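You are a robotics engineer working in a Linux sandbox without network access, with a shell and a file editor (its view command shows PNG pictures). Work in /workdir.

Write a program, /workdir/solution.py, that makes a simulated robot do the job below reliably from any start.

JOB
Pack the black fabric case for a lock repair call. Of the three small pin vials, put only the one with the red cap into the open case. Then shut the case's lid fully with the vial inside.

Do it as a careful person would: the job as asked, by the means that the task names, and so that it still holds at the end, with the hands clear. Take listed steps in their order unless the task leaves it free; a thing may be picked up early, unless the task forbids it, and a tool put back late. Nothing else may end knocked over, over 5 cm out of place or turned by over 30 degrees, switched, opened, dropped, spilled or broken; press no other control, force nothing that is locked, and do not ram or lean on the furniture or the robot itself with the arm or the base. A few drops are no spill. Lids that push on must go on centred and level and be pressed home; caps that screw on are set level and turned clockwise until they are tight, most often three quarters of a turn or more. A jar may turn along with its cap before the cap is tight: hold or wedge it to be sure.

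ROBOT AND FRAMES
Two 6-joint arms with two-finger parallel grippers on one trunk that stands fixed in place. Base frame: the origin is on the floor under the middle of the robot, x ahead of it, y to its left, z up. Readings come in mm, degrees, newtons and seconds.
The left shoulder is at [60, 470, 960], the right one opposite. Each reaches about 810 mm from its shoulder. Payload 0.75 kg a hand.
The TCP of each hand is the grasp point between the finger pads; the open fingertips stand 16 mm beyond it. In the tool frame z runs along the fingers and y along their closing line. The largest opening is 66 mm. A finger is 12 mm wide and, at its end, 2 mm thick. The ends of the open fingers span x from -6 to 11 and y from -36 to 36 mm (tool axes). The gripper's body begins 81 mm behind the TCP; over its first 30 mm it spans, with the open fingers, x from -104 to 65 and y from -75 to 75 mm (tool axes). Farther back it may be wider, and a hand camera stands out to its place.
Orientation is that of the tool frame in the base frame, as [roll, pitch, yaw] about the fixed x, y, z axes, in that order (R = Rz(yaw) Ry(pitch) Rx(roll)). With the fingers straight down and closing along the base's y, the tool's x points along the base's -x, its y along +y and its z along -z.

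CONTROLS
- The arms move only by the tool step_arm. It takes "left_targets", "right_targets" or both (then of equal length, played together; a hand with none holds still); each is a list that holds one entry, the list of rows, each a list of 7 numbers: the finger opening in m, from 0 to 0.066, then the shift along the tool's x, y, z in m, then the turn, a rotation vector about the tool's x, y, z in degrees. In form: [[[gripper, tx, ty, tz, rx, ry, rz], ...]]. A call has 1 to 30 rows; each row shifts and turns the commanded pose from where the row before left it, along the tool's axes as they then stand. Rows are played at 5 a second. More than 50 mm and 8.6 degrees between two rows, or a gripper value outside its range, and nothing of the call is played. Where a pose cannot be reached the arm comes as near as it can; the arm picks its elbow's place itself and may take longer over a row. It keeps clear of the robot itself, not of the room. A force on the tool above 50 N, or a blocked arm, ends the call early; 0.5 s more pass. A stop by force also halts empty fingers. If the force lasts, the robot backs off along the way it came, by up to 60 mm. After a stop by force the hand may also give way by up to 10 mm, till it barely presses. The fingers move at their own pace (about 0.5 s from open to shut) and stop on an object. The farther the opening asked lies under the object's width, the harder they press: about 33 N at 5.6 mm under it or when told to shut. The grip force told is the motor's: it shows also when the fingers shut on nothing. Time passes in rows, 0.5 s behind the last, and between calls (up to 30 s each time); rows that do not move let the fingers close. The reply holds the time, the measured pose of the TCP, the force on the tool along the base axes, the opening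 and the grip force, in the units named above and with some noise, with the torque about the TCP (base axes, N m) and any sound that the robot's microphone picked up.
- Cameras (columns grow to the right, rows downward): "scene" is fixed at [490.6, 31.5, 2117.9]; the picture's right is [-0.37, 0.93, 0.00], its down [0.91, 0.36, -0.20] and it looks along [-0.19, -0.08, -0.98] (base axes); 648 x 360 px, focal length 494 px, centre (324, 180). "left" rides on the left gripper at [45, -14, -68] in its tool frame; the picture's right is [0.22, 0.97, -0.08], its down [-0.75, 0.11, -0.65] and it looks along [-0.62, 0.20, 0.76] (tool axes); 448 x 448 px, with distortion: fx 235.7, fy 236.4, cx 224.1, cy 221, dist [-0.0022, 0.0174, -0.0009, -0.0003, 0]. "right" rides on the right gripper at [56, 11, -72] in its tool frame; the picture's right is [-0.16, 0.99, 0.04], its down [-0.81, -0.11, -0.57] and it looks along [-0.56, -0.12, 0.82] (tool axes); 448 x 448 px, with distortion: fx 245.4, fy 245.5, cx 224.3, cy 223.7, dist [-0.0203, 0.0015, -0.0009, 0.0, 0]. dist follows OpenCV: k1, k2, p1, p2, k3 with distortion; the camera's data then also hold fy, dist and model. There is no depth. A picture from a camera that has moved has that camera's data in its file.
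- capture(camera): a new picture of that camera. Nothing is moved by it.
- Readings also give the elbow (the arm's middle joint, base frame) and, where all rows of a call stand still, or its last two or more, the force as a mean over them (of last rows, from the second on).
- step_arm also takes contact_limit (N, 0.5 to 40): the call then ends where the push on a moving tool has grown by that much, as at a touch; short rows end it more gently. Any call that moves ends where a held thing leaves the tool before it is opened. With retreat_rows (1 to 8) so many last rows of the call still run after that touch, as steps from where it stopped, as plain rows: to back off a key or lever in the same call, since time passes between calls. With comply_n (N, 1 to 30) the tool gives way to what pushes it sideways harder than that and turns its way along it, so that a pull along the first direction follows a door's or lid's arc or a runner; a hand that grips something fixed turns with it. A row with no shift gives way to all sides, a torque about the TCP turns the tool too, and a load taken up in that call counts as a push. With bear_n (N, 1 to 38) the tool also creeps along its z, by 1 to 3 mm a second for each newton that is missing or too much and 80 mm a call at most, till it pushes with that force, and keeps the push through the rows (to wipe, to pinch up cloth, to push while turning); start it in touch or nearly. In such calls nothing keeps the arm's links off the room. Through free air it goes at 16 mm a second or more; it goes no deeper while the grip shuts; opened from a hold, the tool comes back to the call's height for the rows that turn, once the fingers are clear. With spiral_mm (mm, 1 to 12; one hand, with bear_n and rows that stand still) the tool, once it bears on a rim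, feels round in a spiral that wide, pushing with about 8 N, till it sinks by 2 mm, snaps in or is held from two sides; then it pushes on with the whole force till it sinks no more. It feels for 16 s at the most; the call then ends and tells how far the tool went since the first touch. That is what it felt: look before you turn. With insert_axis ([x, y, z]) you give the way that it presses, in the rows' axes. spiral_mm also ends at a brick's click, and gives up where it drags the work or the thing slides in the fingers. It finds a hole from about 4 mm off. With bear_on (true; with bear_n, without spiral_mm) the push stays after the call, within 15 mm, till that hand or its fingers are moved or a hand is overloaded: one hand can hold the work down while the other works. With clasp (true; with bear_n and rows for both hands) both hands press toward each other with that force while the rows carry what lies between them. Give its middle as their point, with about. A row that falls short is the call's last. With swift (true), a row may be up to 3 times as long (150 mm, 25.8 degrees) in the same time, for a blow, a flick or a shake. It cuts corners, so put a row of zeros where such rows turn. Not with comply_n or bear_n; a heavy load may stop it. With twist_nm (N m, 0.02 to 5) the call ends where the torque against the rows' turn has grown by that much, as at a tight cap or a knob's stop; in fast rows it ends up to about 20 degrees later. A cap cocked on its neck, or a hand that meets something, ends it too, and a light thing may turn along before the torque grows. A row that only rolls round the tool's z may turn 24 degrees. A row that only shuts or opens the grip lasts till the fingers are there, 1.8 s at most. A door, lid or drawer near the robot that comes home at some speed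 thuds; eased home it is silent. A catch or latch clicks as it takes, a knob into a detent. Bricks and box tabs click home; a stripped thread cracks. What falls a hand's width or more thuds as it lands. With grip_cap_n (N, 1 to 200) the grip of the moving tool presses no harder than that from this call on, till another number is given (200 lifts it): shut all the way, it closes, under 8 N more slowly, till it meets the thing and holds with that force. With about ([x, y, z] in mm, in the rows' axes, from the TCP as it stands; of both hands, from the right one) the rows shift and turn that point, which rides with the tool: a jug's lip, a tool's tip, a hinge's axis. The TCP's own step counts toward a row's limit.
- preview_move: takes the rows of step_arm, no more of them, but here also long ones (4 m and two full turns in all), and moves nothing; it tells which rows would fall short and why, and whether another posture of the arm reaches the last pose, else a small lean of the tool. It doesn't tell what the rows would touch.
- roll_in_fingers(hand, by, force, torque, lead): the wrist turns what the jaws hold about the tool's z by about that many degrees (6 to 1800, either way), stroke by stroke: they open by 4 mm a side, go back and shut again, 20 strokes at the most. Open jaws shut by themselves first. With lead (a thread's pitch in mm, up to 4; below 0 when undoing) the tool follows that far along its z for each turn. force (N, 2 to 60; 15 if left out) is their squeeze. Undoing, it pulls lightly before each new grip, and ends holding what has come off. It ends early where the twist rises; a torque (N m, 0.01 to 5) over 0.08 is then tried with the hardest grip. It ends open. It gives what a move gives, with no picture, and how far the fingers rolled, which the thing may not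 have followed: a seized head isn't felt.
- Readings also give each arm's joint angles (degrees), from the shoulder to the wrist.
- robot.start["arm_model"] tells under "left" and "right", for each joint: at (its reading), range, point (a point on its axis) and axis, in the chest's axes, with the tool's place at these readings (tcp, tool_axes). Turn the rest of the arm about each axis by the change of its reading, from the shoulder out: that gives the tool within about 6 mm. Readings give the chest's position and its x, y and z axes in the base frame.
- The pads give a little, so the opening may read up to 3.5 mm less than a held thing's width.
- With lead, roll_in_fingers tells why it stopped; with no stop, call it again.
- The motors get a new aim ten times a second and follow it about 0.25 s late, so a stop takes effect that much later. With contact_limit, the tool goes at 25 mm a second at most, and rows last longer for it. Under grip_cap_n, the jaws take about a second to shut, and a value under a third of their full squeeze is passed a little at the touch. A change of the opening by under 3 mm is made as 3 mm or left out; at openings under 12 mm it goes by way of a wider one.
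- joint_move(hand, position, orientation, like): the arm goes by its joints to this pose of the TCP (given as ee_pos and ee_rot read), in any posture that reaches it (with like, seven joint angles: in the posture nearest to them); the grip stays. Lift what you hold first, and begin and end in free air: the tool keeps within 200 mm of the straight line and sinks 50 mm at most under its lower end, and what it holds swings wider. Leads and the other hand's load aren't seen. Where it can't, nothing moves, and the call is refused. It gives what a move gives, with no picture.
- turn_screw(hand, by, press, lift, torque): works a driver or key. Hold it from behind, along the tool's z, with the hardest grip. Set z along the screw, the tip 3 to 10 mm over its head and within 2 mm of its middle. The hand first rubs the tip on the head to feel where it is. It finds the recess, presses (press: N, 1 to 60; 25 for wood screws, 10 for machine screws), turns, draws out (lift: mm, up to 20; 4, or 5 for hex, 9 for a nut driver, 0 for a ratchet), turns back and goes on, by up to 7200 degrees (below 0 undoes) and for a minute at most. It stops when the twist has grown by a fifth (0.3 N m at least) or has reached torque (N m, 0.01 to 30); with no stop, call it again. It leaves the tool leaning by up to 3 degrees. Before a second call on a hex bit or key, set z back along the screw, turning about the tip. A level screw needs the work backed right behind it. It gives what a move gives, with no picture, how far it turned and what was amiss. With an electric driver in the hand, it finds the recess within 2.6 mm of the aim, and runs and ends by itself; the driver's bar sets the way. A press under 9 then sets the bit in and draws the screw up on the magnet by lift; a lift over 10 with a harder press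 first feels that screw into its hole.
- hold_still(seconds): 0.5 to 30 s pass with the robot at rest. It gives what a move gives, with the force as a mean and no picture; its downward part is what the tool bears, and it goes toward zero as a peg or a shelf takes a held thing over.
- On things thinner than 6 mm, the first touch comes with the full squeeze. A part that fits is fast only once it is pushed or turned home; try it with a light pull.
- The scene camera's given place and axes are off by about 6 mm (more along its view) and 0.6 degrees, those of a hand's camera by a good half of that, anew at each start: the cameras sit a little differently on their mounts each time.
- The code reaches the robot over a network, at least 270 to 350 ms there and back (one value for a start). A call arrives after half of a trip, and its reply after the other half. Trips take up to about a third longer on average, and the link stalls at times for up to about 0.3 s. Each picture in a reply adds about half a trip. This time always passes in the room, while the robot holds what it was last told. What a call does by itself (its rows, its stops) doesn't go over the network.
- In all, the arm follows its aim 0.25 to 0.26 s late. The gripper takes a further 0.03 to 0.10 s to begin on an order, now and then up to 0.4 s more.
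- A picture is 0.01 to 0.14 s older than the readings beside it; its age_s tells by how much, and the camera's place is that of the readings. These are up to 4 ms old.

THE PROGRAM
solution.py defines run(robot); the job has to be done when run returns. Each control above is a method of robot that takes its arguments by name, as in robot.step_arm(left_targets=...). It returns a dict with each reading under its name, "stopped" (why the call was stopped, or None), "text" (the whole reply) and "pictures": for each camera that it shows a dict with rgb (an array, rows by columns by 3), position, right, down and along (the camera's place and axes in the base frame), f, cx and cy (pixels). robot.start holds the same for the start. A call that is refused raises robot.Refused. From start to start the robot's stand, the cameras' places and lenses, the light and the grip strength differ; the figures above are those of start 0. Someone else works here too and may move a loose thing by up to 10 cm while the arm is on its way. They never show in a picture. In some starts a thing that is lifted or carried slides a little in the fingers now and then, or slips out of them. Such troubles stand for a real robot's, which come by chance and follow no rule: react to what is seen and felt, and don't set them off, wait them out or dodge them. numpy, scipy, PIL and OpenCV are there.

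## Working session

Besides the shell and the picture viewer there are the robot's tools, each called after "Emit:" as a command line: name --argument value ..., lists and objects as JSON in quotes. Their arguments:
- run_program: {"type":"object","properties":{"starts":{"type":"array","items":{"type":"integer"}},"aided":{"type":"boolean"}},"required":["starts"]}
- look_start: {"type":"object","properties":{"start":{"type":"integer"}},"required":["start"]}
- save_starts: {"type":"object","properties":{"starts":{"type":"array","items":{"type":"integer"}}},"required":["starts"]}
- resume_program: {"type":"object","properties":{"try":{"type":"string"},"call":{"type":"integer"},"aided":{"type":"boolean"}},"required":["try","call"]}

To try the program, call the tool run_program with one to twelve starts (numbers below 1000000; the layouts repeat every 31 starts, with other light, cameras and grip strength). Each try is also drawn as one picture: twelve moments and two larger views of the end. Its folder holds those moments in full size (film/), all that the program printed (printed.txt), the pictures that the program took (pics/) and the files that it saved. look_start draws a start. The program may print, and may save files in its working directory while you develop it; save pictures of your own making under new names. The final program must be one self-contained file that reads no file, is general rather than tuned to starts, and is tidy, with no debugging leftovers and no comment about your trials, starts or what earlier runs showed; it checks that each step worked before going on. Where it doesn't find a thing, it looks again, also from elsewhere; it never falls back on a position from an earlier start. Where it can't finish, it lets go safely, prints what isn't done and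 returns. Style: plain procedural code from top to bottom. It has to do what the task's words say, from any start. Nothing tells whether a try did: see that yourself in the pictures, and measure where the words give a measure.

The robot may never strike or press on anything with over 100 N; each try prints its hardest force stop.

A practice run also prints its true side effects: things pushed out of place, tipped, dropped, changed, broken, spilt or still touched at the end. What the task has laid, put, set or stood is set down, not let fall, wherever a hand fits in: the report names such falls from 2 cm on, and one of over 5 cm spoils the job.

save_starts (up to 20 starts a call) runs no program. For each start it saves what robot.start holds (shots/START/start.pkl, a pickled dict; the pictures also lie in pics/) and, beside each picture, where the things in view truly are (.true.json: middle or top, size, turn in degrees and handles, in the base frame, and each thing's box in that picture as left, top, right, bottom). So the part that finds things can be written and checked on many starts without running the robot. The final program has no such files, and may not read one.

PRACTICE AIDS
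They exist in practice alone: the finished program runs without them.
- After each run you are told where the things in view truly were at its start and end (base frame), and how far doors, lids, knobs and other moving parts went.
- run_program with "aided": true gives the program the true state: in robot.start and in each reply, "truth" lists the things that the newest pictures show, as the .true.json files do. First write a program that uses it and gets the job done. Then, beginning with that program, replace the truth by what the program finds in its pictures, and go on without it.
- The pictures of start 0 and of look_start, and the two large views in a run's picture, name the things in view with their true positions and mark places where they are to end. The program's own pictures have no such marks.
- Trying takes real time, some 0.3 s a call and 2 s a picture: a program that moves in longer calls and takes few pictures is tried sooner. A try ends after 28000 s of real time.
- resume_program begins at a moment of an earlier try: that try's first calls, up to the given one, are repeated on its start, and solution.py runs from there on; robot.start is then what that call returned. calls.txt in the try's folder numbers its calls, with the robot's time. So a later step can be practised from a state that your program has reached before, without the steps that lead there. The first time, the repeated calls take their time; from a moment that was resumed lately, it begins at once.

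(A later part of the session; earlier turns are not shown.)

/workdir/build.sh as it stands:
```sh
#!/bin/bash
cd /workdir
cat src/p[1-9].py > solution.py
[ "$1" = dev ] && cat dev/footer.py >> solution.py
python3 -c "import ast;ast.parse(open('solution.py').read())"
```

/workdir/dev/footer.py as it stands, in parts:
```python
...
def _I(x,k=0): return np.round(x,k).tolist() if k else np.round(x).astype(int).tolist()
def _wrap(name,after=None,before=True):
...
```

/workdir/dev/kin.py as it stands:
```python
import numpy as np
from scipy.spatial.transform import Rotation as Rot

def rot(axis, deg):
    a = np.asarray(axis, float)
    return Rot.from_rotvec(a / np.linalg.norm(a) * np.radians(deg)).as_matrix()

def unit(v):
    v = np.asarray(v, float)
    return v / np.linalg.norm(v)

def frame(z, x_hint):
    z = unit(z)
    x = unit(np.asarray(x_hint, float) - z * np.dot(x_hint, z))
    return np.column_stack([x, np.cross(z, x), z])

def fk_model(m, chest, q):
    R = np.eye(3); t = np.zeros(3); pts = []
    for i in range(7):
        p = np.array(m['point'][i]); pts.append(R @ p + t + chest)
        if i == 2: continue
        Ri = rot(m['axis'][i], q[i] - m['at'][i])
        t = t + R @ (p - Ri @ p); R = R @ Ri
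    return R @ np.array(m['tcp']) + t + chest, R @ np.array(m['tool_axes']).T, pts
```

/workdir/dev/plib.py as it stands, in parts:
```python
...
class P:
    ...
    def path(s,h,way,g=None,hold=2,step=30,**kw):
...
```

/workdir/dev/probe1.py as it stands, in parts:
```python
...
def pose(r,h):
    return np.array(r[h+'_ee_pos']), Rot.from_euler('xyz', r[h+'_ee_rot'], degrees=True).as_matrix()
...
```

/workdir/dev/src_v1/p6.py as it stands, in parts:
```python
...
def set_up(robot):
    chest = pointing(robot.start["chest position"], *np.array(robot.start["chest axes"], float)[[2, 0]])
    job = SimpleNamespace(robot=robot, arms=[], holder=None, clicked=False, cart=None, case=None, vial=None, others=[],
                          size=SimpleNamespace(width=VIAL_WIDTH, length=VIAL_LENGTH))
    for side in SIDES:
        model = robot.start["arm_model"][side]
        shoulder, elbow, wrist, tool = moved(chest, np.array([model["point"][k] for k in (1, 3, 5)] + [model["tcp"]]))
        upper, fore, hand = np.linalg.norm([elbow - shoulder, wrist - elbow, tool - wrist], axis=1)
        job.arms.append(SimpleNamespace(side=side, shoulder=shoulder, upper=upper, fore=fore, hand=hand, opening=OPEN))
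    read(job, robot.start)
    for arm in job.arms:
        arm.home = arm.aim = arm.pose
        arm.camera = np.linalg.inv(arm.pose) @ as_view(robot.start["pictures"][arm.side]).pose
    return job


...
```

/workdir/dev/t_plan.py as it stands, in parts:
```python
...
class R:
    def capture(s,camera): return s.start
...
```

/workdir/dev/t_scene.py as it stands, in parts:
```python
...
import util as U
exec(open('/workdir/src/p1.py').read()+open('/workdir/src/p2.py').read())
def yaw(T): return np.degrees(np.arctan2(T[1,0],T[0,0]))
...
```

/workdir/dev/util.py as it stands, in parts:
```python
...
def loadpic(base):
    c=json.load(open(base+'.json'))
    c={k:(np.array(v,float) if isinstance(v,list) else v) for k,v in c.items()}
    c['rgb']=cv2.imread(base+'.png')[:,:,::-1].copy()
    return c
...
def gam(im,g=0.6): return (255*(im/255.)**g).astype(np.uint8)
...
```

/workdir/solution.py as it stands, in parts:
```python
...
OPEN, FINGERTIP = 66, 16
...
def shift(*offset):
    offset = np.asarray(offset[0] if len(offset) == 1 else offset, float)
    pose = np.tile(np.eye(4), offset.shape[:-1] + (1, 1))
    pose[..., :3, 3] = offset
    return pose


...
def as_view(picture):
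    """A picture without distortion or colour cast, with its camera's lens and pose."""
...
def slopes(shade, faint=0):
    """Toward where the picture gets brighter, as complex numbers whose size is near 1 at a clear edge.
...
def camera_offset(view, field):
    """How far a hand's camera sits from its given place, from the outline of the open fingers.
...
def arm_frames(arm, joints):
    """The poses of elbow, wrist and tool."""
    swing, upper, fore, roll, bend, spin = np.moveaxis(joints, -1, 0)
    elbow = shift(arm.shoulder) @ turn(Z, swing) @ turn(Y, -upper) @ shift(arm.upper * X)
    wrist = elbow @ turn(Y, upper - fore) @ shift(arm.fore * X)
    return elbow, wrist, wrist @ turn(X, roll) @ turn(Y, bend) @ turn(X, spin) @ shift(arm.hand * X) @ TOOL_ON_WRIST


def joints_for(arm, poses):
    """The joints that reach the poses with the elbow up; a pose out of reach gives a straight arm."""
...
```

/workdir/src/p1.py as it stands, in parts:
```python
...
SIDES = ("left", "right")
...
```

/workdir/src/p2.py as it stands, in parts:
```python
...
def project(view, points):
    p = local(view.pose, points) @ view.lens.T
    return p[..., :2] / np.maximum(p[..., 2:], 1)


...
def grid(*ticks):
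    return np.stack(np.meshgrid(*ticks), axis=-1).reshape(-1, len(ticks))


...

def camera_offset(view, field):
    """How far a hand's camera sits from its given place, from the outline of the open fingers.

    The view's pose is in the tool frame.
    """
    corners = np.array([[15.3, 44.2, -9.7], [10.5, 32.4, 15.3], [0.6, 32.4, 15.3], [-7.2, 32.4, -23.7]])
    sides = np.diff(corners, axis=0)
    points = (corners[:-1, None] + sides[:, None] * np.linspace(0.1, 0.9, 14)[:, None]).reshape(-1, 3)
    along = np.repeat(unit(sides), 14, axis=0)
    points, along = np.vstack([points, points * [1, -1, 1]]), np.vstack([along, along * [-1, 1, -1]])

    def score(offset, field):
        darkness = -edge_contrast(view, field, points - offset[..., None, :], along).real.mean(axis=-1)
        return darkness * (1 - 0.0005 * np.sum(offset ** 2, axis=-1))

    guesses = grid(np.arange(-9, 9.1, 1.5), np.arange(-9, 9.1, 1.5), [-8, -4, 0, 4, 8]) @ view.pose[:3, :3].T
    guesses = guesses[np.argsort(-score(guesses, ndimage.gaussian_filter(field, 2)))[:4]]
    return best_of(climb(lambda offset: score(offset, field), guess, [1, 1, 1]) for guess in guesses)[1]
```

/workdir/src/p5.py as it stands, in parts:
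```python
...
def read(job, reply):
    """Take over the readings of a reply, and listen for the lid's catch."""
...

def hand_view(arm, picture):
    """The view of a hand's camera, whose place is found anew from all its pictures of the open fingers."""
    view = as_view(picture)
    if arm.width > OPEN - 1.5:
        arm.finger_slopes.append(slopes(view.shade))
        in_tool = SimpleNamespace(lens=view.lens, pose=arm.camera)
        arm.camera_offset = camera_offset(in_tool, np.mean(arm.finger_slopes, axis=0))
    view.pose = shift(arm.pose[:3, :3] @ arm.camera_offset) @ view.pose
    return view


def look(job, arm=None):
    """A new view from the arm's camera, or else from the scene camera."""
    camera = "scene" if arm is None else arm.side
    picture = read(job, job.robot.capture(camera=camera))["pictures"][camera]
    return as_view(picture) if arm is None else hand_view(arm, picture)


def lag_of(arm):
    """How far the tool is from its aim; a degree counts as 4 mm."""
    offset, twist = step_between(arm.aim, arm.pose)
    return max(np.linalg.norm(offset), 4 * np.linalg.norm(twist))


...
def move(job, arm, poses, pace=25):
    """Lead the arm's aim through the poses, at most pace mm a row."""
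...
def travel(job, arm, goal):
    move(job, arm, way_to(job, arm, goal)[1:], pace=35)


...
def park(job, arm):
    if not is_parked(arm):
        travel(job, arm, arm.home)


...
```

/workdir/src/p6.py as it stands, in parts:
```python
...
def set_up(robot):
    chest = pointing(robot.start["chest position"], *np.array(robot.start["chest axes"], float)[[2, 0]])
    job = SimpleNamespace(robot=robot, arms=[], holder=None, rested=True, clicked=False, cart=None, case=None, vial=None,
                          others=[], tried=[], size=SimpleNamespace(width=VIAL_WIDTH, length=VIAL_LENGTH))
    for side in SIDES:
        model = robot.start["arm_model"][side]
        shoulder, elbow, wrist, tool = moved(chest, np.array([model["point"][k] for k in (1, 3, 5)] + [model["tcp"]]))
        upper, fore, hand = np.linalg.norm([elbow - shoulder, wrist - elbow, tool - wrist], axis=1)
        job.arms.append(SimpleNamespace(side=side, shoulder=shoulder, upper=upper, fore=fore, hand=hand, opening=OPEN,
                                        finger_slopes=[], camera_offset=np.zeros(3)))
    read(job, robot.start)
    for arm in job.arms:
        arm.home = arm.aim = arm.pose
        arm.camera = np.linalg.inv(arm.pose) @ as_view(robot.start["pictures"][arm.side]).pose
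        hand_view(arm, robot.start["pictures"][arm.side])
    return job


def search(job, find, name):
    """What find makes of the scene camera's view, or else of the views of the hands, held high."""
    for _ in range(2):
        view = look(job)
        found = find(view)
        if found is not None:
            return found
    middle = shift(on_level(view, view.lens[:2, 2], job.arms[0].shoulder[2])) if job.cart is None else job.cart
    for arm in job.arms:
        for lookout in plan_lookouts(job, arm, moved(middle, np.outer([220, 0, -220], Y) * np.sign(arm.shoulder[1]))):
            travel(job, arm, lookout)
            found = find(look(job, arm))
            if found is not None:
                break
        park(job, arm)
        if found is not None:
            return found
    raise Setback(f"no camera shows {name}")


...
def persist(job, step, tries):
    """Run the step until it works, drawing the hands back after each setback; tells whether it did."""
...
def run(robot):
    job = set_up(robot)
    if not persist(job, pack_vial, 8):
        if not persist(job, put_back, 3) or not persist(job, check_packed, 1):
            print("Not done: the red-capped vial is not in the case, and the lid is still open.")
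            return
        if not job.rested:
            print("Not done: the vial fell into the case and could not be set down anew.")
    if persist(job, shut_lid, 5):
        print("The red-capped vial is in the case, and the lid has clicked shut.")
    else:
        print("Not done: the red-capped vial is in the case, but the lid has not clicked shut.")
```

View /workdir/z.png

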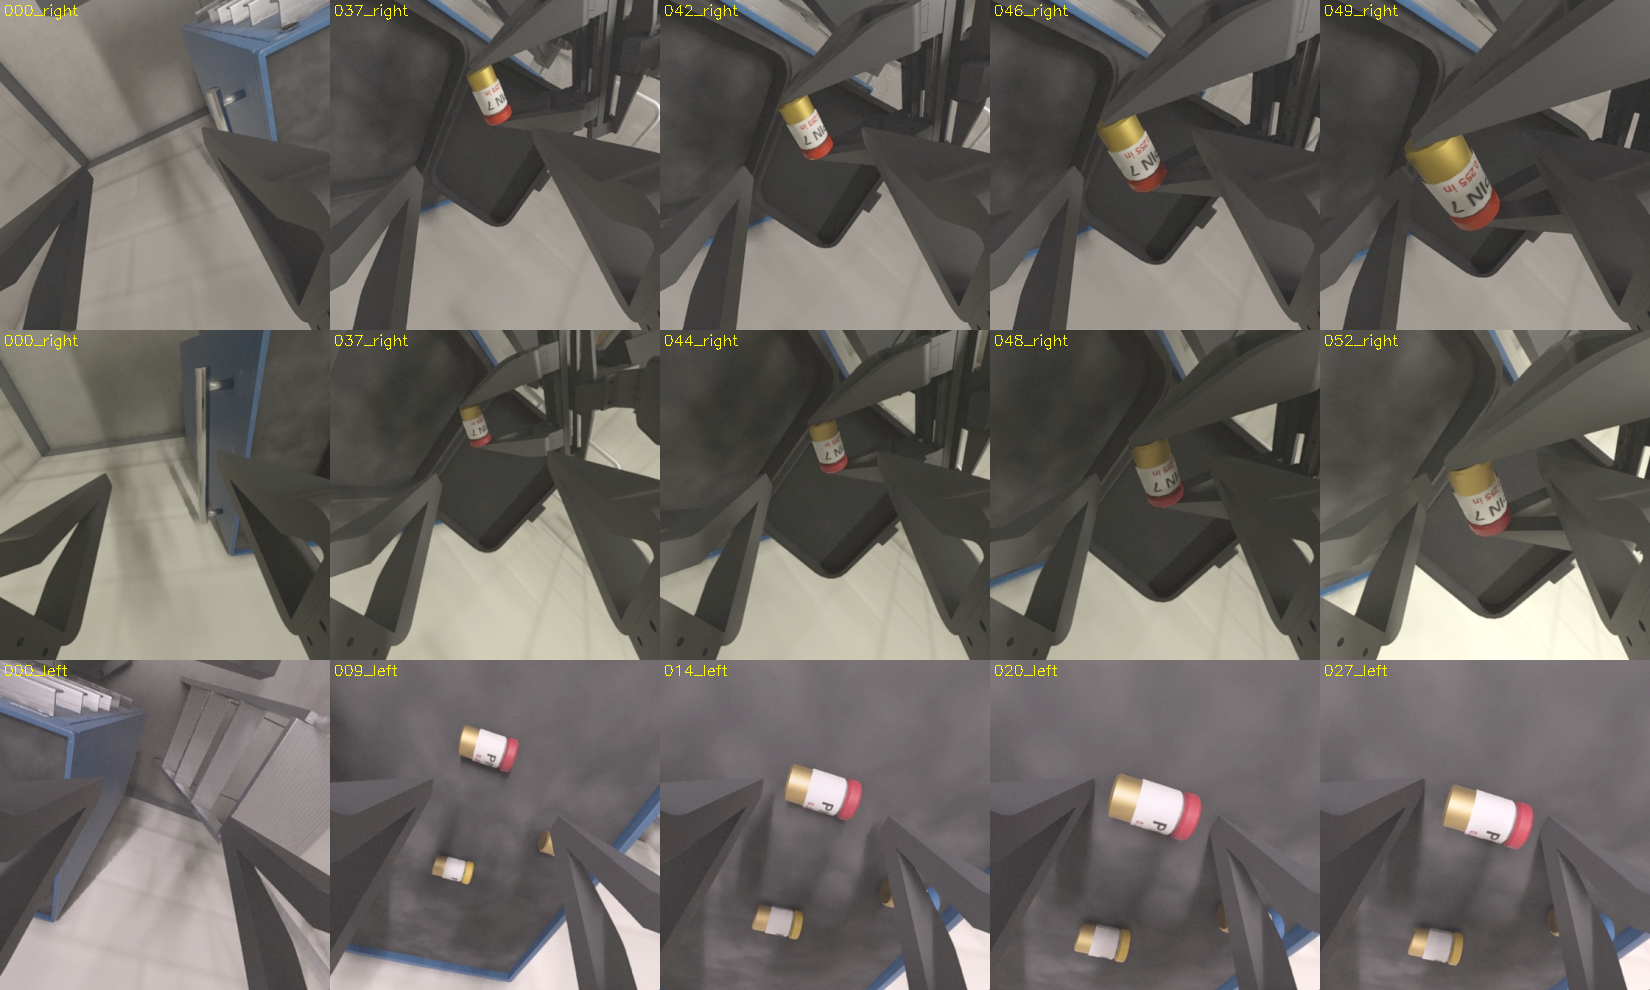

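```bash
cd /workdir && python3 - <<'EOF'
p=open('src/p5.py').read()
old=p[p.index("def hand_view"):p.index("def lag_of")]
new='''def look(job, arm=None):
    """A new view from the arm's camera, or else from the scene camera."""
    camera = "scene" if arm is None else arm.side
    view = as_view(read(job, job.robot.capture(camera=camera))["pictures"][camera])
    if arm is not None:
        view.pose = shift(arm.pose[:3, :3] @ arm.camera_offset) @ view.pose
    return view


'''
p=p.replace(old,new)
open('src/p5.py','w').write(p)
p=open('src/p6.py').read()
p=p.replace('''opening=OPEN,
                                        finger_slopes=[], camera_offset=np.zeros(3)))''','''opening=OPEN))''')
p=p.replace('''        hand_view(arm, robot.start["pictures"][arm.side])
    return job
''','''        arm.camera_offset = np.zeros(3)
    return job


def calibrate(job):
    """Find how the hands' cameras sit, from pictures of the open fingers held up against the bright room."""
    for arm in job.arms:
        fields = []
        for spin in (-25, 25):
            travel(job, arm, arm_frames(arm, joints_for(arm, arm.home) + [0, 0, 20, 0, -25, spin])[2])
            view = look(job, arm)
            fields.append(slopes(view.shade))
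        arm.camera_offset = camera_offset(SimpleNamespace(lens=view.lens, pose=arm.camera), np.mean(fields, axis=0))
        park(job, arm)
''')
p=p.replace('''    job = set_up(robot)
''','''    job = set_up(robot)
    persist(job, calibrate, 2)
''')
open('src/p6.py','w').write(p)
EOF
cat >> dev/footer.py <<'EOF'
_wrap('calibrate',lambda r,job:[_I(a.camera_offset,1) for a in job.arms],False)
EOF
cat > dev/calmode.py <<'EOF'

def run(robot):
    job=set_up(robot); calibrate(job); print([_I(a.camera_offset,1) for a in job.arms])
    _pk.dump([a.camera for a in job.arms],open('cams.pkl','wb'))
EOF
./build.sh dev; cat dev/calmode.py >> solution.py; cat dev/util.py | head -40
```

```text
import sys,json,pickle,cv2
sys.path.insert(0,'/workdir/dev')
from kin import *
def loadpic(base):
    c=json.load(open(base+'.json'))
    c={k:(np.array(v,float) if isinstance(v,list) else v) for k,v in c.items()}
    c['rgb']=cv2.imread(base+'.png')[:,:,::-1].copy()
    return c
def camR(c): 
    M=np.column_stack([c['right'],c['down'],c['along']]); u,_,vt=np.linalg.svd(M); return u@vt
def proj(c,P):
    q=(np.atleast_2d(P)-c['position'])@camR(c)
    z=np.where(q[:,2]>1,q[:,2],np.nan)
    x,y=q[:,0]/z,q[:,1]/z
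    if 'dist' in c:
        k1,k2,p1,p2,k3=c['dist']; r=x*x+y*y; s=1+k1*r+k2*r*r+k3*r**3
        x,y=x*s+2*p1*x*y+p2*(r+2*x*x), y*s+p1*(r+2*y*y)+2*p2*x*y
        x[r>3]=np.nan
    return np.column_stack([x*c['f']+c['cx'],y*c.get('fy',c['f'])+c['cy']])
def ray(c,uv):
    uv=np.atleast_2d(uv).astype(float)
    K=np.array([[c['f'],0,c['cx']],[0,c.get('fy',c['f']),c['cy']],[0,0,1]])
    n=cv2.undistortPoints(uv[:,None],K,np.array(c.get('dist',np.zeros(5)),float))[:,0]
    return np.column_stack([n,np.ones(len(n))])@camR(c).T
def onz(c,uv,z):
    d=ray(c,uv); return c['position']+d*((z-c['position'][2])/d[:,2])[:,None]
def rr(hx,hy,r,n=8):
    P=[]
    for k,(sx,sy) in enumerate(((1,1),(-1,1),(-1,-1),(1,-1))):
        for a in np.linspace(0,90,n)+90*k:
            P.append([sx*(hx-r)+r*np.cos(np.radians(a)),sy*(hy-r)+r*np.sin(np.radians(a))])
    P=np.array(P+P[:1]); Q=[]
    for a,b in zip(P[:-1],P[1:]): Q+=list(np.linspace(a,b,max(1,int(np.linalg.norm(b-a)/4)),endpoint=False))
    return np.array(Q)
def gam(im,g=0.6): return (255*(im/255.)**g).astype(np.uint8)
def truth(s):
    t=json.load(open(f'/workdir/shots/{s}/pics/000_scene.true.json'))['things']
    top=[x for x in t if 'top' in x][0]; lid=[x for x in t if 'pivot' in x][0]
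    v=[x for x in t if x['name']=='pin vial']
    ax=-np.array(lid['axis']); 
```

Emit:
run_program --starts '[17,23,18,20,2]' --aided true

```text
start 17: the program ran to its end; ended at 54 s after 16 calls; force stops 0; side effects: none; picture: runs/019_start17/film.png
truly, at the start (base frame, mm): pin vial middle [378.0, 198.0, 974.0], turned 5.0 degrees; programmer case top [454.0, -87.0, 976.0], turned 5.0 degrees; programmer case lid middle [440.0, 68.0, 1090.0], turned to 110.0 degrees (shut 0.0, open 110.0); pin vial middle [430.0, 293.0, 974.0], turned 5.0 degrees; pin vial middle [497.0, 209.0, 974.0], turned 5.0 degrees
truly, at the end (base frame, mm): pin vial middle [378.0, 198.0, 974.0], turned 5.0 degrees; programmer case top [454.0, -87.0, 976.0], turned 5.0 degrees; programmer case lid middle [440.0, 68.0, 1090.0], turned to 110.0 degrees (shut 0.0, open 110.0); pin vial middle [430.0, 293.0, 974.0], turned 5.0 degrees; pin vial middle [497.0, 209.0, 974.0], turned 5.0 degrees
truly, parts that move: programmer case lid turns from 0 (shut) to 110 (open) degrees: 110 at the start, 110 to 110 on the way, 110 at the end
[[-0.2, 2.3, -0.4], [4.2, 1.1, -1.3]]

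start 23: the program ran to its end; ended at 52 s after 16 calls; force stops 0; side effects: none; picture: runs/019_start23/film.png
truly, at the start (base frame, mm): pin vial middle [404.0, 185.0, 973.0], turned -6.0 degrees; programmer case top [421.0, -108.0, 975.0], turned -6.0 degrees; programmer case lid middle [439.0, 46.0, 1089.0], turned to 110.0 degrees (shut 0.0, open 110.0); pin vial middle [473.0, 267.0, 973.0], turned -6.0 degrees; pin vial middle [523.0, 171.0, 973.0], turned -6.0 degrees; programmer case middle [421.0, -108.0, 984.0], turned -6.0 degrees
truly, at the end (base frame, mm): pin vial middle [404.0, 185.0, 973.0], turned -6.0 degrees; programmer case top [421.0, -108.0, 975.0], turned -6.0 degrees; programmer case lid middle [439.0, 46.0, 1089.0], turned to 110.0 degrees (shut 0.0, open 110.0); pin vial middle [473.0, 267.0, 973.0], turned -6.0 degrees; pin vial middle [523.0, 171.0, 973.0], turned -6.0 degrees; programmer case middle [421.0, -108.0, 984.0], turned -6.0 degrees
truly, parts that move: programmer case lid turns from 0 (shut) to 110 (open) degrees: 110 at the start, 110 to 110 on the way, 110 at the end
[[2.4, 2.3, -1.1], [-0.7, -0.1, -3.7]]

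start 18: the program ran to its end; ended at 52 s after 16 calls; force stops 0; side effects: none; picture: runs/019_start18/film.png
truly, at the start (base frame, mm): pin vial middle [567.0, -438.0, 969.0], turned -42.0 degrees; programmer case top [409.0, -689.0, 970.0], turned -42.0 degrees; programmer case lid middle [513.0, -573.0, 1084.0], turned to 110.0 degrees (shut 0.0, open 110.0); programmer case middle [409.0, -689.0, 979.0], turned -42.0 degrees; top tool cabinet drawer middle [455.0, -595.0, 871.0], slid to 0.0 (shut 0.0, open 375.0); pin vial middle [656.0, -518.0, 969.0], turned -42.0 degrees; pin vial middle [671.0, -411.0, 969.0], turned -42.0 degrees; second tool cabinet drawer middle [455.0, -595.0, 777.0], slid to 0.0 (shut 0.0, open 375.0)
truly, at the end (base frame, mm): pin vial middle [567.0, -438.0, 969.0], turned -42.0 degrees; programmer case top [409.0, -689.0, 970.0], turned -42.0 degrees; programmer case lid middle [513.0, -573.0, 1084.0], turned to 110.0 degrees (shut 0.0, open 110.0); programmer case middle [409.0, -689.0, 979.0], turned -42.0 degrees; top tool cabinet drawer middle [455.0, -595.0, 871.0], slid to 0.0 (shut 0.0, open 375.0); pin vial middle [656.0, -518.0, 969.0], turned -42.0 degrees; pin vial middle [671.0, -411.0, 969.0], turned -42.0 degrees; second tool cabinet drawer middle [455.0, -595.0, 777.0], slid to 0.0 (shut 0.0, open 375.0)
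truly, parts that move: programmer case lid turns from 0 (shut) to 110 (open) degrees: 110 at the start, 110 to 110 on the way, 110 at the end; top tool cabinet drawer slides from 0 (shut) to 375 (open) mm: 0 at the start, 0 to 0 on the way, 0 at the end; second tool cabinet drawer slides from 0 (shut) to 375 (open) mm: 0 at the start, 0 to 0 on the way, 0 at the end
[[-3.2, 5.9, 7.5], [-0.5, -1.3, 3.7]]

start 20: the program ran to its end; ended at 52 s after 16 calls; force stops 0; side effects: none; picture: runs/019_start20/film.png
truly, at the start (base frame, mm): pin vial middle [634.0, 207.0, 976.0], turned -38.0 degrees; programmer case top [493.0, -53.0, 978.0], turned -38.0 degrees; programmer case lid middle [589.0, 69.0, 1092.0], turned to 110.0 degrees (shut 0.0, open 110.0)
truly, at the end (base frame, mm): pin vial middle [634.0, 207.0, 976.0], turned -38.0 degrees; programmer case top [493.0, -53.0, 978.0], turned -38.0 degrees; programmer case lid middle [589.0, 69.0, 1092.0], turned to 110.0 degrees (shut 0.0, open 110.0)
truly, parts that move: programmer case lid turns from 0 (shut) to 110 (open) degrees: 110 at the start, 110 to 110 on the way, 110 at the end
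[[-2.7, 7.2, 7.9], [-0.9, -3.2, 3.0]]

start 2: the program ran to its end; ended at 53 s after 16 calls; force stops 0; side effects: none; picture: runs/019_start2/film.png
truly, at the start (base frame, mm): pin vial middle [546.0, 243.0, 966.0], turned -3.0 degrees; programmer case top [580.0, -51.0, 967.0], turned -3.0 degrees; programmer case lid middle [588.0, 92.0, 1089.0], turned to 101.6 degrees (shut 0.0, open 110.0); pin vial middle [611.0, 329.0, 966.0], turned -3.0 degrees
truly, at the end (base frame, mm): pin vial middle [546.0, 243.0, 966.0], turned -3.0 degrees; programmer case top [580.0, -51.0, 967.0], turned -3.0 degrees; programmer case lid middle [588.0, 92.0, 1089.0], turned to 101.6 degrees (shut 0.0, open 110.0); pin vial middle [611.0, 329.0, 966.0], turned -3.0 degrees
truly, parts that move: programmer case lid turns from 0 (shut) to 110 (open) degrees: 101.6 at the start, 101.6 to 101.6 on the way, 101.6 at the end
[[-2.6, 1.5, -0.9], [3.8, 3.2, -1.1]]
```

```bash
cd /workdir && cat > dev/t_cal2.py <<'EOF'
import sys,glob,pickle; sys.path.insert(0,'/workdir/dev')
import util as U
exec(''.join(open(f'/workdir/src/p{i}.py').read() for i in (1,2)))
ims=[]
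for d in sorted(glob.glob(f'/workdir/runs/{sys.argv[1]}_start*')):
    cams=pickle.load(open(d+'/cams.pkl','rb'))
    for side,cam in zip(SIDES,cams):
        fs=sorted(glob.glob(d+f'/pics/*_{side}.png')); vs=[as_view(U.loadpic(f[:-4])) for f in fs]
        t=SimpleNamespace(lens=vs[0].lens,pose=cam)
        offs=[camera_offset(t,slopes(v.shade)) for v in vs]; o=camera_offset(t,np.mean([slopes(v.shade) for v in vs[1:]],axis=0))
        print(d[-7:],side,[x.round(1).tolist() for x in offs],o.round(1))
        for v in vs[1:]:
            im=np.ascontiguousarray(U.gam(np.clip(v.rgb,0,255))[:,:,::-1])
            c=np.array([[15.3, 44.2, -9.7], [10.5, 32.4, 15.3], [0.6, 32.4, 15.3], [-7.2, 32.4, -23.7]])
            for s in (1,-1): cv2.polylines(im,[project(t,c*[1,s,1]-o).round().astype(np.int32)],False,(0,255,0),1)
            ims.append(cv2.resize(im,(300,300),interpolation=cv2.INTER_AREA))
cv2.imwrite('/workdir/z.png',np.vstack([np.hstack(ims[i:i+4]) for i in range(0,len(ims),4)]))
EOF
python3 dev/t_cal2.py 019
```

```text
start17 left [[-0.3, 2.3, -0.7], [-0.1, 2.4, -0.4], [-0.2, 2.3, -0.3]] [-0.2  2.3 -0.4]
start17 right [[4.1, 1.1, -0.7], [4.2, 1.1, -1.2], [4.3, 1.1, -1.4]] [ 4.2  1.1 -1.3]
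start18 left [[-1.7, 5.6, 8.1], [-3.2, 6.0, 7.5], [-3.3, 5.9, 7.6]] [-3.2  5.9  7.5]
start18 right [[2.2, -2.4, -1.3], [-0.5, -1.2, 3.5], [-0.7, -1.3, 3.8]] [-0.5 -1.3  3.7]
_start2 left [[-2.7, 1.5, -1.0], [-2.7, 1.5, -1.1], [-2.5, 1.4, -1.1]] [-2.6  1.5 -0.9]
_start2 right [[4.2, 3.5, -1.7], [3.8, 3.2, -1.0], [3.8, 3.1, -1.4]] [ 3.8  3.2 -1.1]
start20 left [[-2.7, 7.1, 8.3], [-2.8, 7.2, 8.0], [-2.6, 7.3, 8.1]] [-2.7  7.2  7.9]
start20 right [[-1.0, -2.9, 3.8], [-1.0, -3.0, 3.7], [-1.1, -3.1, 2.6]] [-0.9 -3.2  3. ]
start23 left [[2.6, 1.8, -1.1], [2.4, 2.3, -1.0], [2.4, 2.3, -1.1]] [ 2.4  2.3 -1.1]
start23 right [[-0.4, 0.5, -4.0], [-0.5, -0.1, -4.1], [-0.8, -0.1, -3.6]] [-0.7 -0.1 -3.7]
```

View /workdir/z.png

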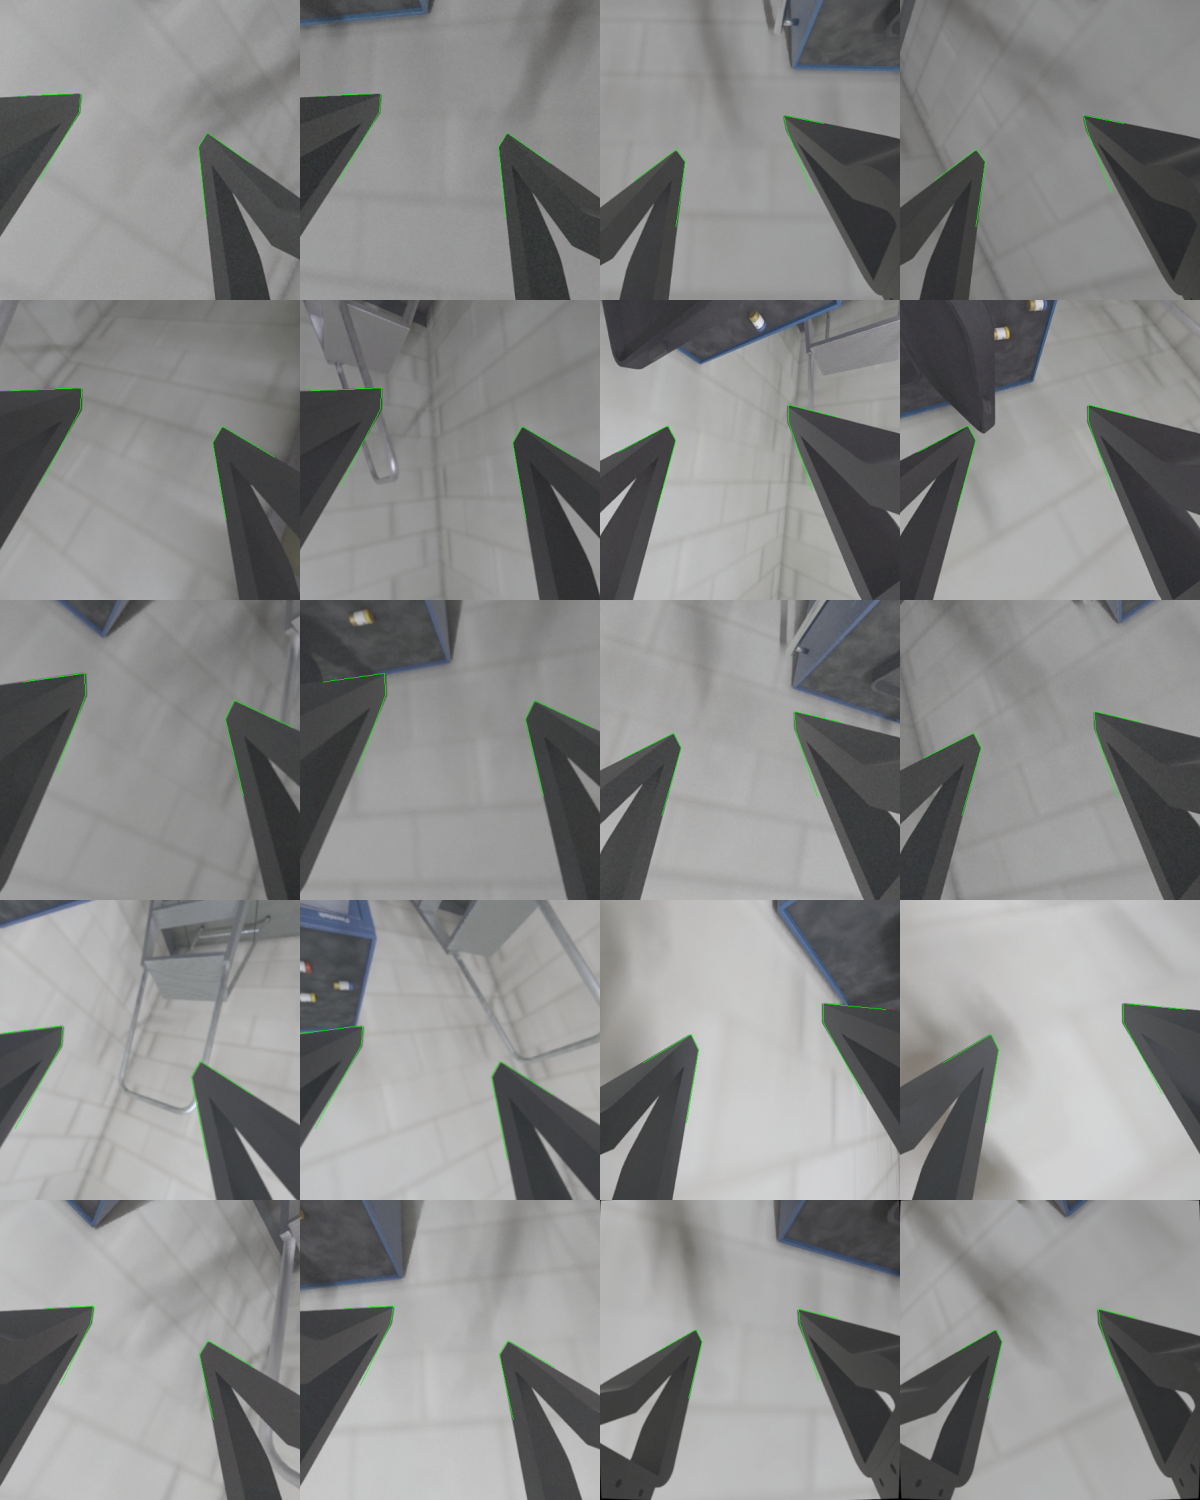

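```bash
cd /workdir && python3 - <<'EOF'
p=open('src/p6.py').read()
old=p[p.index("def calibrate"):p.index("def search")]
new='''def calibrate(job):
    """Find how the hands' cameras sit, from pictures of the open fingers held up against the bright room."""
    for arm in job.arms:
        move(job, arm, [arm_frames(arm, joints_for(arm, arm.home) + [0, 0, 20, 0, -35, 0])[2]])
        view = look(job, arm)
        view.pose = arm.camera
        arm.camera_offset = camera_offset(view)
        move(job, arm, [arm.home])


'''
p=p.replace(old,new)
open('src/p6.py','w').write(p)
p=open('src/p2.py').read()
p=p.replace("def camera_offset(view, field):","def camera_offset(view):")
p=p.replace('''    guesses = grid(np.arange(-9, 9.1, 1.5), np.arange(-9, 9.1, 1.5), [-8, -4, 0, 4, 8]) @ view.pose[:3, :3].T
''','''    field, across = slopes(view.shade), np.arange(-12, 12.1, 1.5)
    guesses = grid(across, across, np.arange(-12, 13, 4)) @ view.pose[:3, :3].T
''')
open('src/p2.py','w').write(p)
EOF
./build.sh dev; cat > dev/held.sh <<'EOF'
#!/bin/bash
for d in /workdir/runs/$1_start*; do echo == ${d##*start} $(grep calibrate $d/dbg.txt | sed 's/.*calibrate//'); grep "sight_held" $d/dbg.txt | sed -E 's/.*in tool (\[[^]]*\]).*misfit ([0-9.]*) (\[[^]]*\]) cam.*/\1 \2 \3/; s/, /,/g' | tr -d "'" | tr '\n' ' '; echo; done
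EOF
chmod +x dev/held.sh
```

```text
(no output)
```

Emit:
run_program --starts '[27,30,22,17,3,2,25,18]' --aided true

```text
start 27: the program ran to its end; ended at 204 s after 89 calls; force stops 0; side effects: none; picture: runs/020_start27/film.png
truly, at the start (base frame, mm): pin vial middle [405.0, 189.0, 971.0], turned -7.0 degrees; programmer case top [420.0, -107.0, 973.0], turned -7.0 degrees; programmer case lid middle [437.0, 40.0, 1091.0], turned to 105.4 degrees (shut 0.0, open 110.0); pin vial middle [475.0, 271.0, 971.0], turned -7.0 degrees; pin vial middle [524.0, 175.0, 971.0], turned -7.0 degrees; programmer case middle [420.0, -107.0, 982.0], turned -7.0 degrees
truly, at the end (base frame, mm): programmer case lid middle [415.0, -110.0, 1029.0], turned to -0.0 degrees (shut 0.0, open 110.0); pin vial middle [475.0, 271.0, 971.0], turned -7.0 degrees; pin vial middle [524.0, 175.0, 971.0], turned -7.0 degrees
truly, parts that move: programmer case lid turns from 0 (shut) to 110 (open) degrees: 105.4 at the start, -0 to 108 on the way, -0 at the end; top tool cabinet drawer slides from 0 (shut) to 375 (open) mm: 0 at the start, 0 to 0 on the way, 0 at the end
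The red-capped vial is in the case, and the lid has clicked shut.

start 30: the program ran to its end; ended at 197 s after 87 calls; force stops 0; side effects: none; picture: runs/020_start30/film.png
truly, at the start (base frame, mm): pin vial middle [346.0, 287.0, 971.0], turned 5.0 degrees; programmer case top [423.0, 1.0, 973.0], turned 5.0 degrees; programmer case lid middle [409.0, 156.0, 1087.0], turned to 110.0 degrees (shut 0.0, open 110.0); pin vial middle [398.0, 382.0, 971.0], turned 5.0 degrees; pin vial middle [466.0, 298.0, 971.0], turned 5.0 degrees
truly, at the end (base frame, mm): programmer case lid middle [411.0, -2.0, 1029.0], turned to -0.0 degrees (shut 0.0, open 110.0); pin vial middle [398.0, 382.0, 971.0], turned 5.0 degrees; pin vial middle [466.0, 298.0, 971.0], turned 5.0 degrees
truly, parts that move: programmer case lid turns from 0 (shut) to 110 (open) degrees: 110 at the start, -0 to 110 on the way, -0 at the end; top tool cabinet drawer slides from 0 (shut) to 375 (open) mm: 0 at the start, 0 to 0 on the way, 0 at the end
Setback: the left arm is held back.
The red-capped vial is in the case, and the lid has clicked shut.

start 22: the program ran to its end; ended at 264 s after 115 calls; force stops 0; side effects: none; picture: runs/020_start22/film.png
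truly, at the start (base frame, mm): pin vial middle [407.0, 226.0, 981.0], turned -3.0 degrees; programmer case top [441.0, -68.0, 981.0], turned -3.0 degrees; programmer case lid middle [450.0, 87.0, 1095.0], turned to 110.0 degrees (shut 0.0, open 110.0); pin vial middle [472.0, 313.0, 981.0], turned -3.0 degrees; pin vial middle [527.0, 219.0, 981.0], turned -3.0 degrees
truly, at the end (base frame, mm): programmer case lid middle [440.0, -72.0, 1037.0], turned to -0.0 degrees (shut 0.0, open 110.0); pin vial middle [472.0, 313.0, 981.0], turned -3.0 degrees; pin vial middle [527.0, 219.0, 981.0], turned -3.0 degrees
truly, parts that move: programmer case lid turns from 0 (shut) to 110 (open) degrees: 110 at the start, -0 to 110 on the way, -0 at the end; top tool cabinet drawer slides from 0 (shut) to 375 (open) mm: 0 at the start, 0 to 0 on the way, 0 at the end; second tool cabinet drawer slides from 0 (shut) to 375 (open) mm: 0 at the start, 0 to 0 on the way, 0 at the end; third tool cabinet drawer slides from 0 (shut) to 375 (open) mm: 0 at the start, 0 to 0 on the way, 0 at the end; fourth tool cabinet drawer slides from 0 (shut) to 375 (open) mm: 0 at the start, 0 to 0 on the way, 0 at the end
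Setback: the right hand missed the vial.
The red-capped vial is in the case, and the lid has clicked shut.

start 17: the program ran to its end; ended at 202 s after 88 calls; force stops 0; side effects: none; picture: runs/020_start17/film.png
truly, at the start (base frame, mm): pin vial middle [378.0, 198.0, 974.0], turned 5.0 degrees; programmer case top [454.0, -87.0, 976.0], turned 5.0 degrees; programmer case lid middle [440.0, 68.0, 1090.0], turned to 110.0 degrees (shut 0.0, open 110.0); pin vial middle [430.0, 293.0, 974.0], turned 5.0 degrees; pin vial middle [497.0, 209.0, 974.0], turned 5.0 degrees
truly, at the end (base frame, mm): programmer case lid middle [449.0, -91.0, 1032.0], turned to -0.0 degrees (shut 0.0, open 110.0); pin vial middle [430.0, 293.0, 974.0], turned 5.0 degrees; pin vial middle [497.0, 209.0, 974.0], turned 5.0 degrees; programmer case middle [449.0, -91.0, 985.0], turned -1.0 degrees
truly, parts that move: programmer case lid turns from 0 (shut) to 110 (open) degrees: 110 at the start, -0 to 110 on the way, -0 at the end; top tool cabinet drawer slides from 0 (shut) to 375 (open) mm: 0 at the start, 0 to 0 on the way, 0 at the end
The red-capped vial is in the case, and the lid has clicked shut.

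start 3: the program ran to its end; ended at 198 s after 90 calls; force stops 0; side effects: none; picture: runs/020_start3/film.png
truly, at the start (base frame, mm): pin vial middle [418.0, 169.0, 977.0], turned 3.0 degrees; programmer case top [482.0, -98.0, 970.0], turned 3.0 degrees; programmer case lid middle [474.0, 58.0, 1084.0], turned to 110.0 degrees (shut 0.0, open 110.0); pin vial middle [473.0, 262.0, 977.0], turned 3.0 degrees; pin vial middle [538.0, 176.0, 977.0], turned 3.0 degrees
truly, at the end (base frame, mm): programmer case lid middle [477.0, -98.0, 1026.0], turned to -0.0 degrees (shut 0.0, open 110.0); pin vial middle [473.0, 262.0, 977.0], turned 3.0 degrees; pin vial middle [538.0, 176.0, 977.0], turned 3.0 degrees; programmer case middle [477.0, -97.0, 979.0], turned 2.0 degrees
truly, parts that move: programmer case lid turns from 0 (shut) to 110 (open) degrees: 110 at the start, -0 to 110 on the way, -0 at the end; top tool cabinet drawer slides from 0 (shut) to 375 (open) mm: 0 at the start, 0 to 0 on the way, 0 at the end
The red-capped vial is in the case, and the lid has clicked shut.

start 2: the program ran to its end; ended at 347 s after 148 calls; force stops 0; side effects: none; picture: runs/020_start2/film.png
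truly, at the start (base frame, mm): pin vial middle [546.0, 243.0, 966.0], turned -3.0 degrees; programmer case top [580.0, -51.0, 967.0], turned -3.0 degrees; programmer case lid middle [588.0, 92.0, 1089.0], turned to 101.6 degrees (shut 0.0, open 110.0); pin vial middle [611.0, 329.0, 966.0], turned -3.0 degrees
truly, at the end (base frame, mm): programmer case lid middle [576.0, -63.0, 1023.0], turned to -0.0 degrees (shut 0.0, open 110.0); pin vial middle [611.0, 329.0, 966.0], turned -3.0 degrees
truly, parts that move: programmer case lid turns from 0 (shut) to 110 (open) degrees: 101.6 at the start, -0 to 101.9 on the way, -0 at the end; top tool cabinet drawer slides from 0 (shut) to 375 (open) mm: 0 at the start, 0 to 0 on the way, 0 at the end; second tool cabinet drawer slides from 0 (shut) to 375 (open) mm: 0 at the start, 0 to 0 on the way, 0 at the end
Setback: the vial slipped out of the fingers.
Setback: the right arm cannot reach its aim.
Setback: the right arm cannot reach its aim.
Setback: the right arm cannot reach its aim.
The red-capped vial is in the case, and the lid has clicked shut.

start 25: the program ran to its end; ended at 194 s after 87 calls; force stops 0; side effects: none; picture: runs/020_start25/film.png
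truly, at the start (base frame, mm): pin vial middle [463.0, 119.0, 988.0], turned -6.0 degrees; programmer case top [486.0, -155.0, 981.0], turned -6.0 degrees; programmer case lid middle [501.0, 0.0, 1095.0], turned to 110.0 degrees (shut 0.0, open 110.0); pin vial middle [532.0, 202.0, 988.0], turned -6.0 degrees; programmer case middle [486.0, -155.0, 990.0], turned -6.0 degrees
truly, at the end (base frame, mm): programmer case lid middle [486.0, -156.0, 1037.0], turned to -0.0 degrees (shut 0.0, open 110.0); pin vial middle [532.0, 202.0, 988.0], turned -6.0 degrees; programmer case middle [486.0, -155.0, 990.0], turned -6.0 degrees
truly, parts that move: programmer case lid turns from 0 (shut) to 110 (open) degrees: 110 at the start, -0 to 110 on the way, -0 at the end; top tool cabinet drawer slides from 0 (shut) to 375 (open) mm: 0 at the start, 0 to 0 on the way, 0 at the end
The red-capped vial is in the case, and the lid has clicked shut.

start 18: the program ran to its end; ended at 148 s after 70 calls; force stops 0; side effects: none; picture: runs/020_start18/film.png
truly, at the start (base frame, mm): pin vial middle [567.0, -438.0, 969.0], turned -42.0 degrees; programmer case top [409.0, -689.0, 970.0], turned -42.0 degrees; programmer case lid middle [513.0, -573.0, 1084.0], turned to 110.0 degrees (shut 0.0, open 110.0); programmer case middle [409.0, -689.0, 979.0], turned -42.0 degrees; top tool cabinet drawer middle [455.0, -595.0, 871.0], slid to 0.0 (shut 0.0, open 375.0); pin vial middle [656.0, -518.0, 969.0], turned -42.0 degrees; pin vial middle [671.0, -411.0, 969.0], turned -42.0 degrees; second tool cabinet drawer middle [455.0, -595.0, 777.0], slid to 0.0 (shut 0.0, open 375.0)
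truly, at the end (base frame, mm): programmer case lid middle [405.0, -683.0, 1026.0], turned to -0.0 degrees (shut 0.0, open 110.0); programmer case middle [405.0, -682.0, 979.0], turned -46.0 degrees; top tool cabinet drawer middle [455.0, -595.0, 871.0], slid to 0.0 (shut 0.0, open 375.0); pin vial middle [656.0, -518.0, 969.0], turned -42.0 degrees; pin vial middle [671.0, -411.0, 969.0], turned -42.0 degrees; second tool cabinet drawer middle [455.0, -595.0, 777.0], slid to 0.0 (shut 0.0, open 375.0)
truly, parts that move: programmer case lid turns from 0 (shut) to 110 (open) degrees: 110 at the start, -0 to 110 on the way, -0 at the end; top tool cabinet drawer slides from 0 (shut) to 375 (open) mm: 0 at the start, 0 to 0 on the way, 0 at the end; second tool cabinet drawer slides from 0 (shut) to 375 (open) mm: 0 at the start, 0 to 0 on the way, 0 at the end
The red-capped vial is in the case, and the lid has clicked shut.
```

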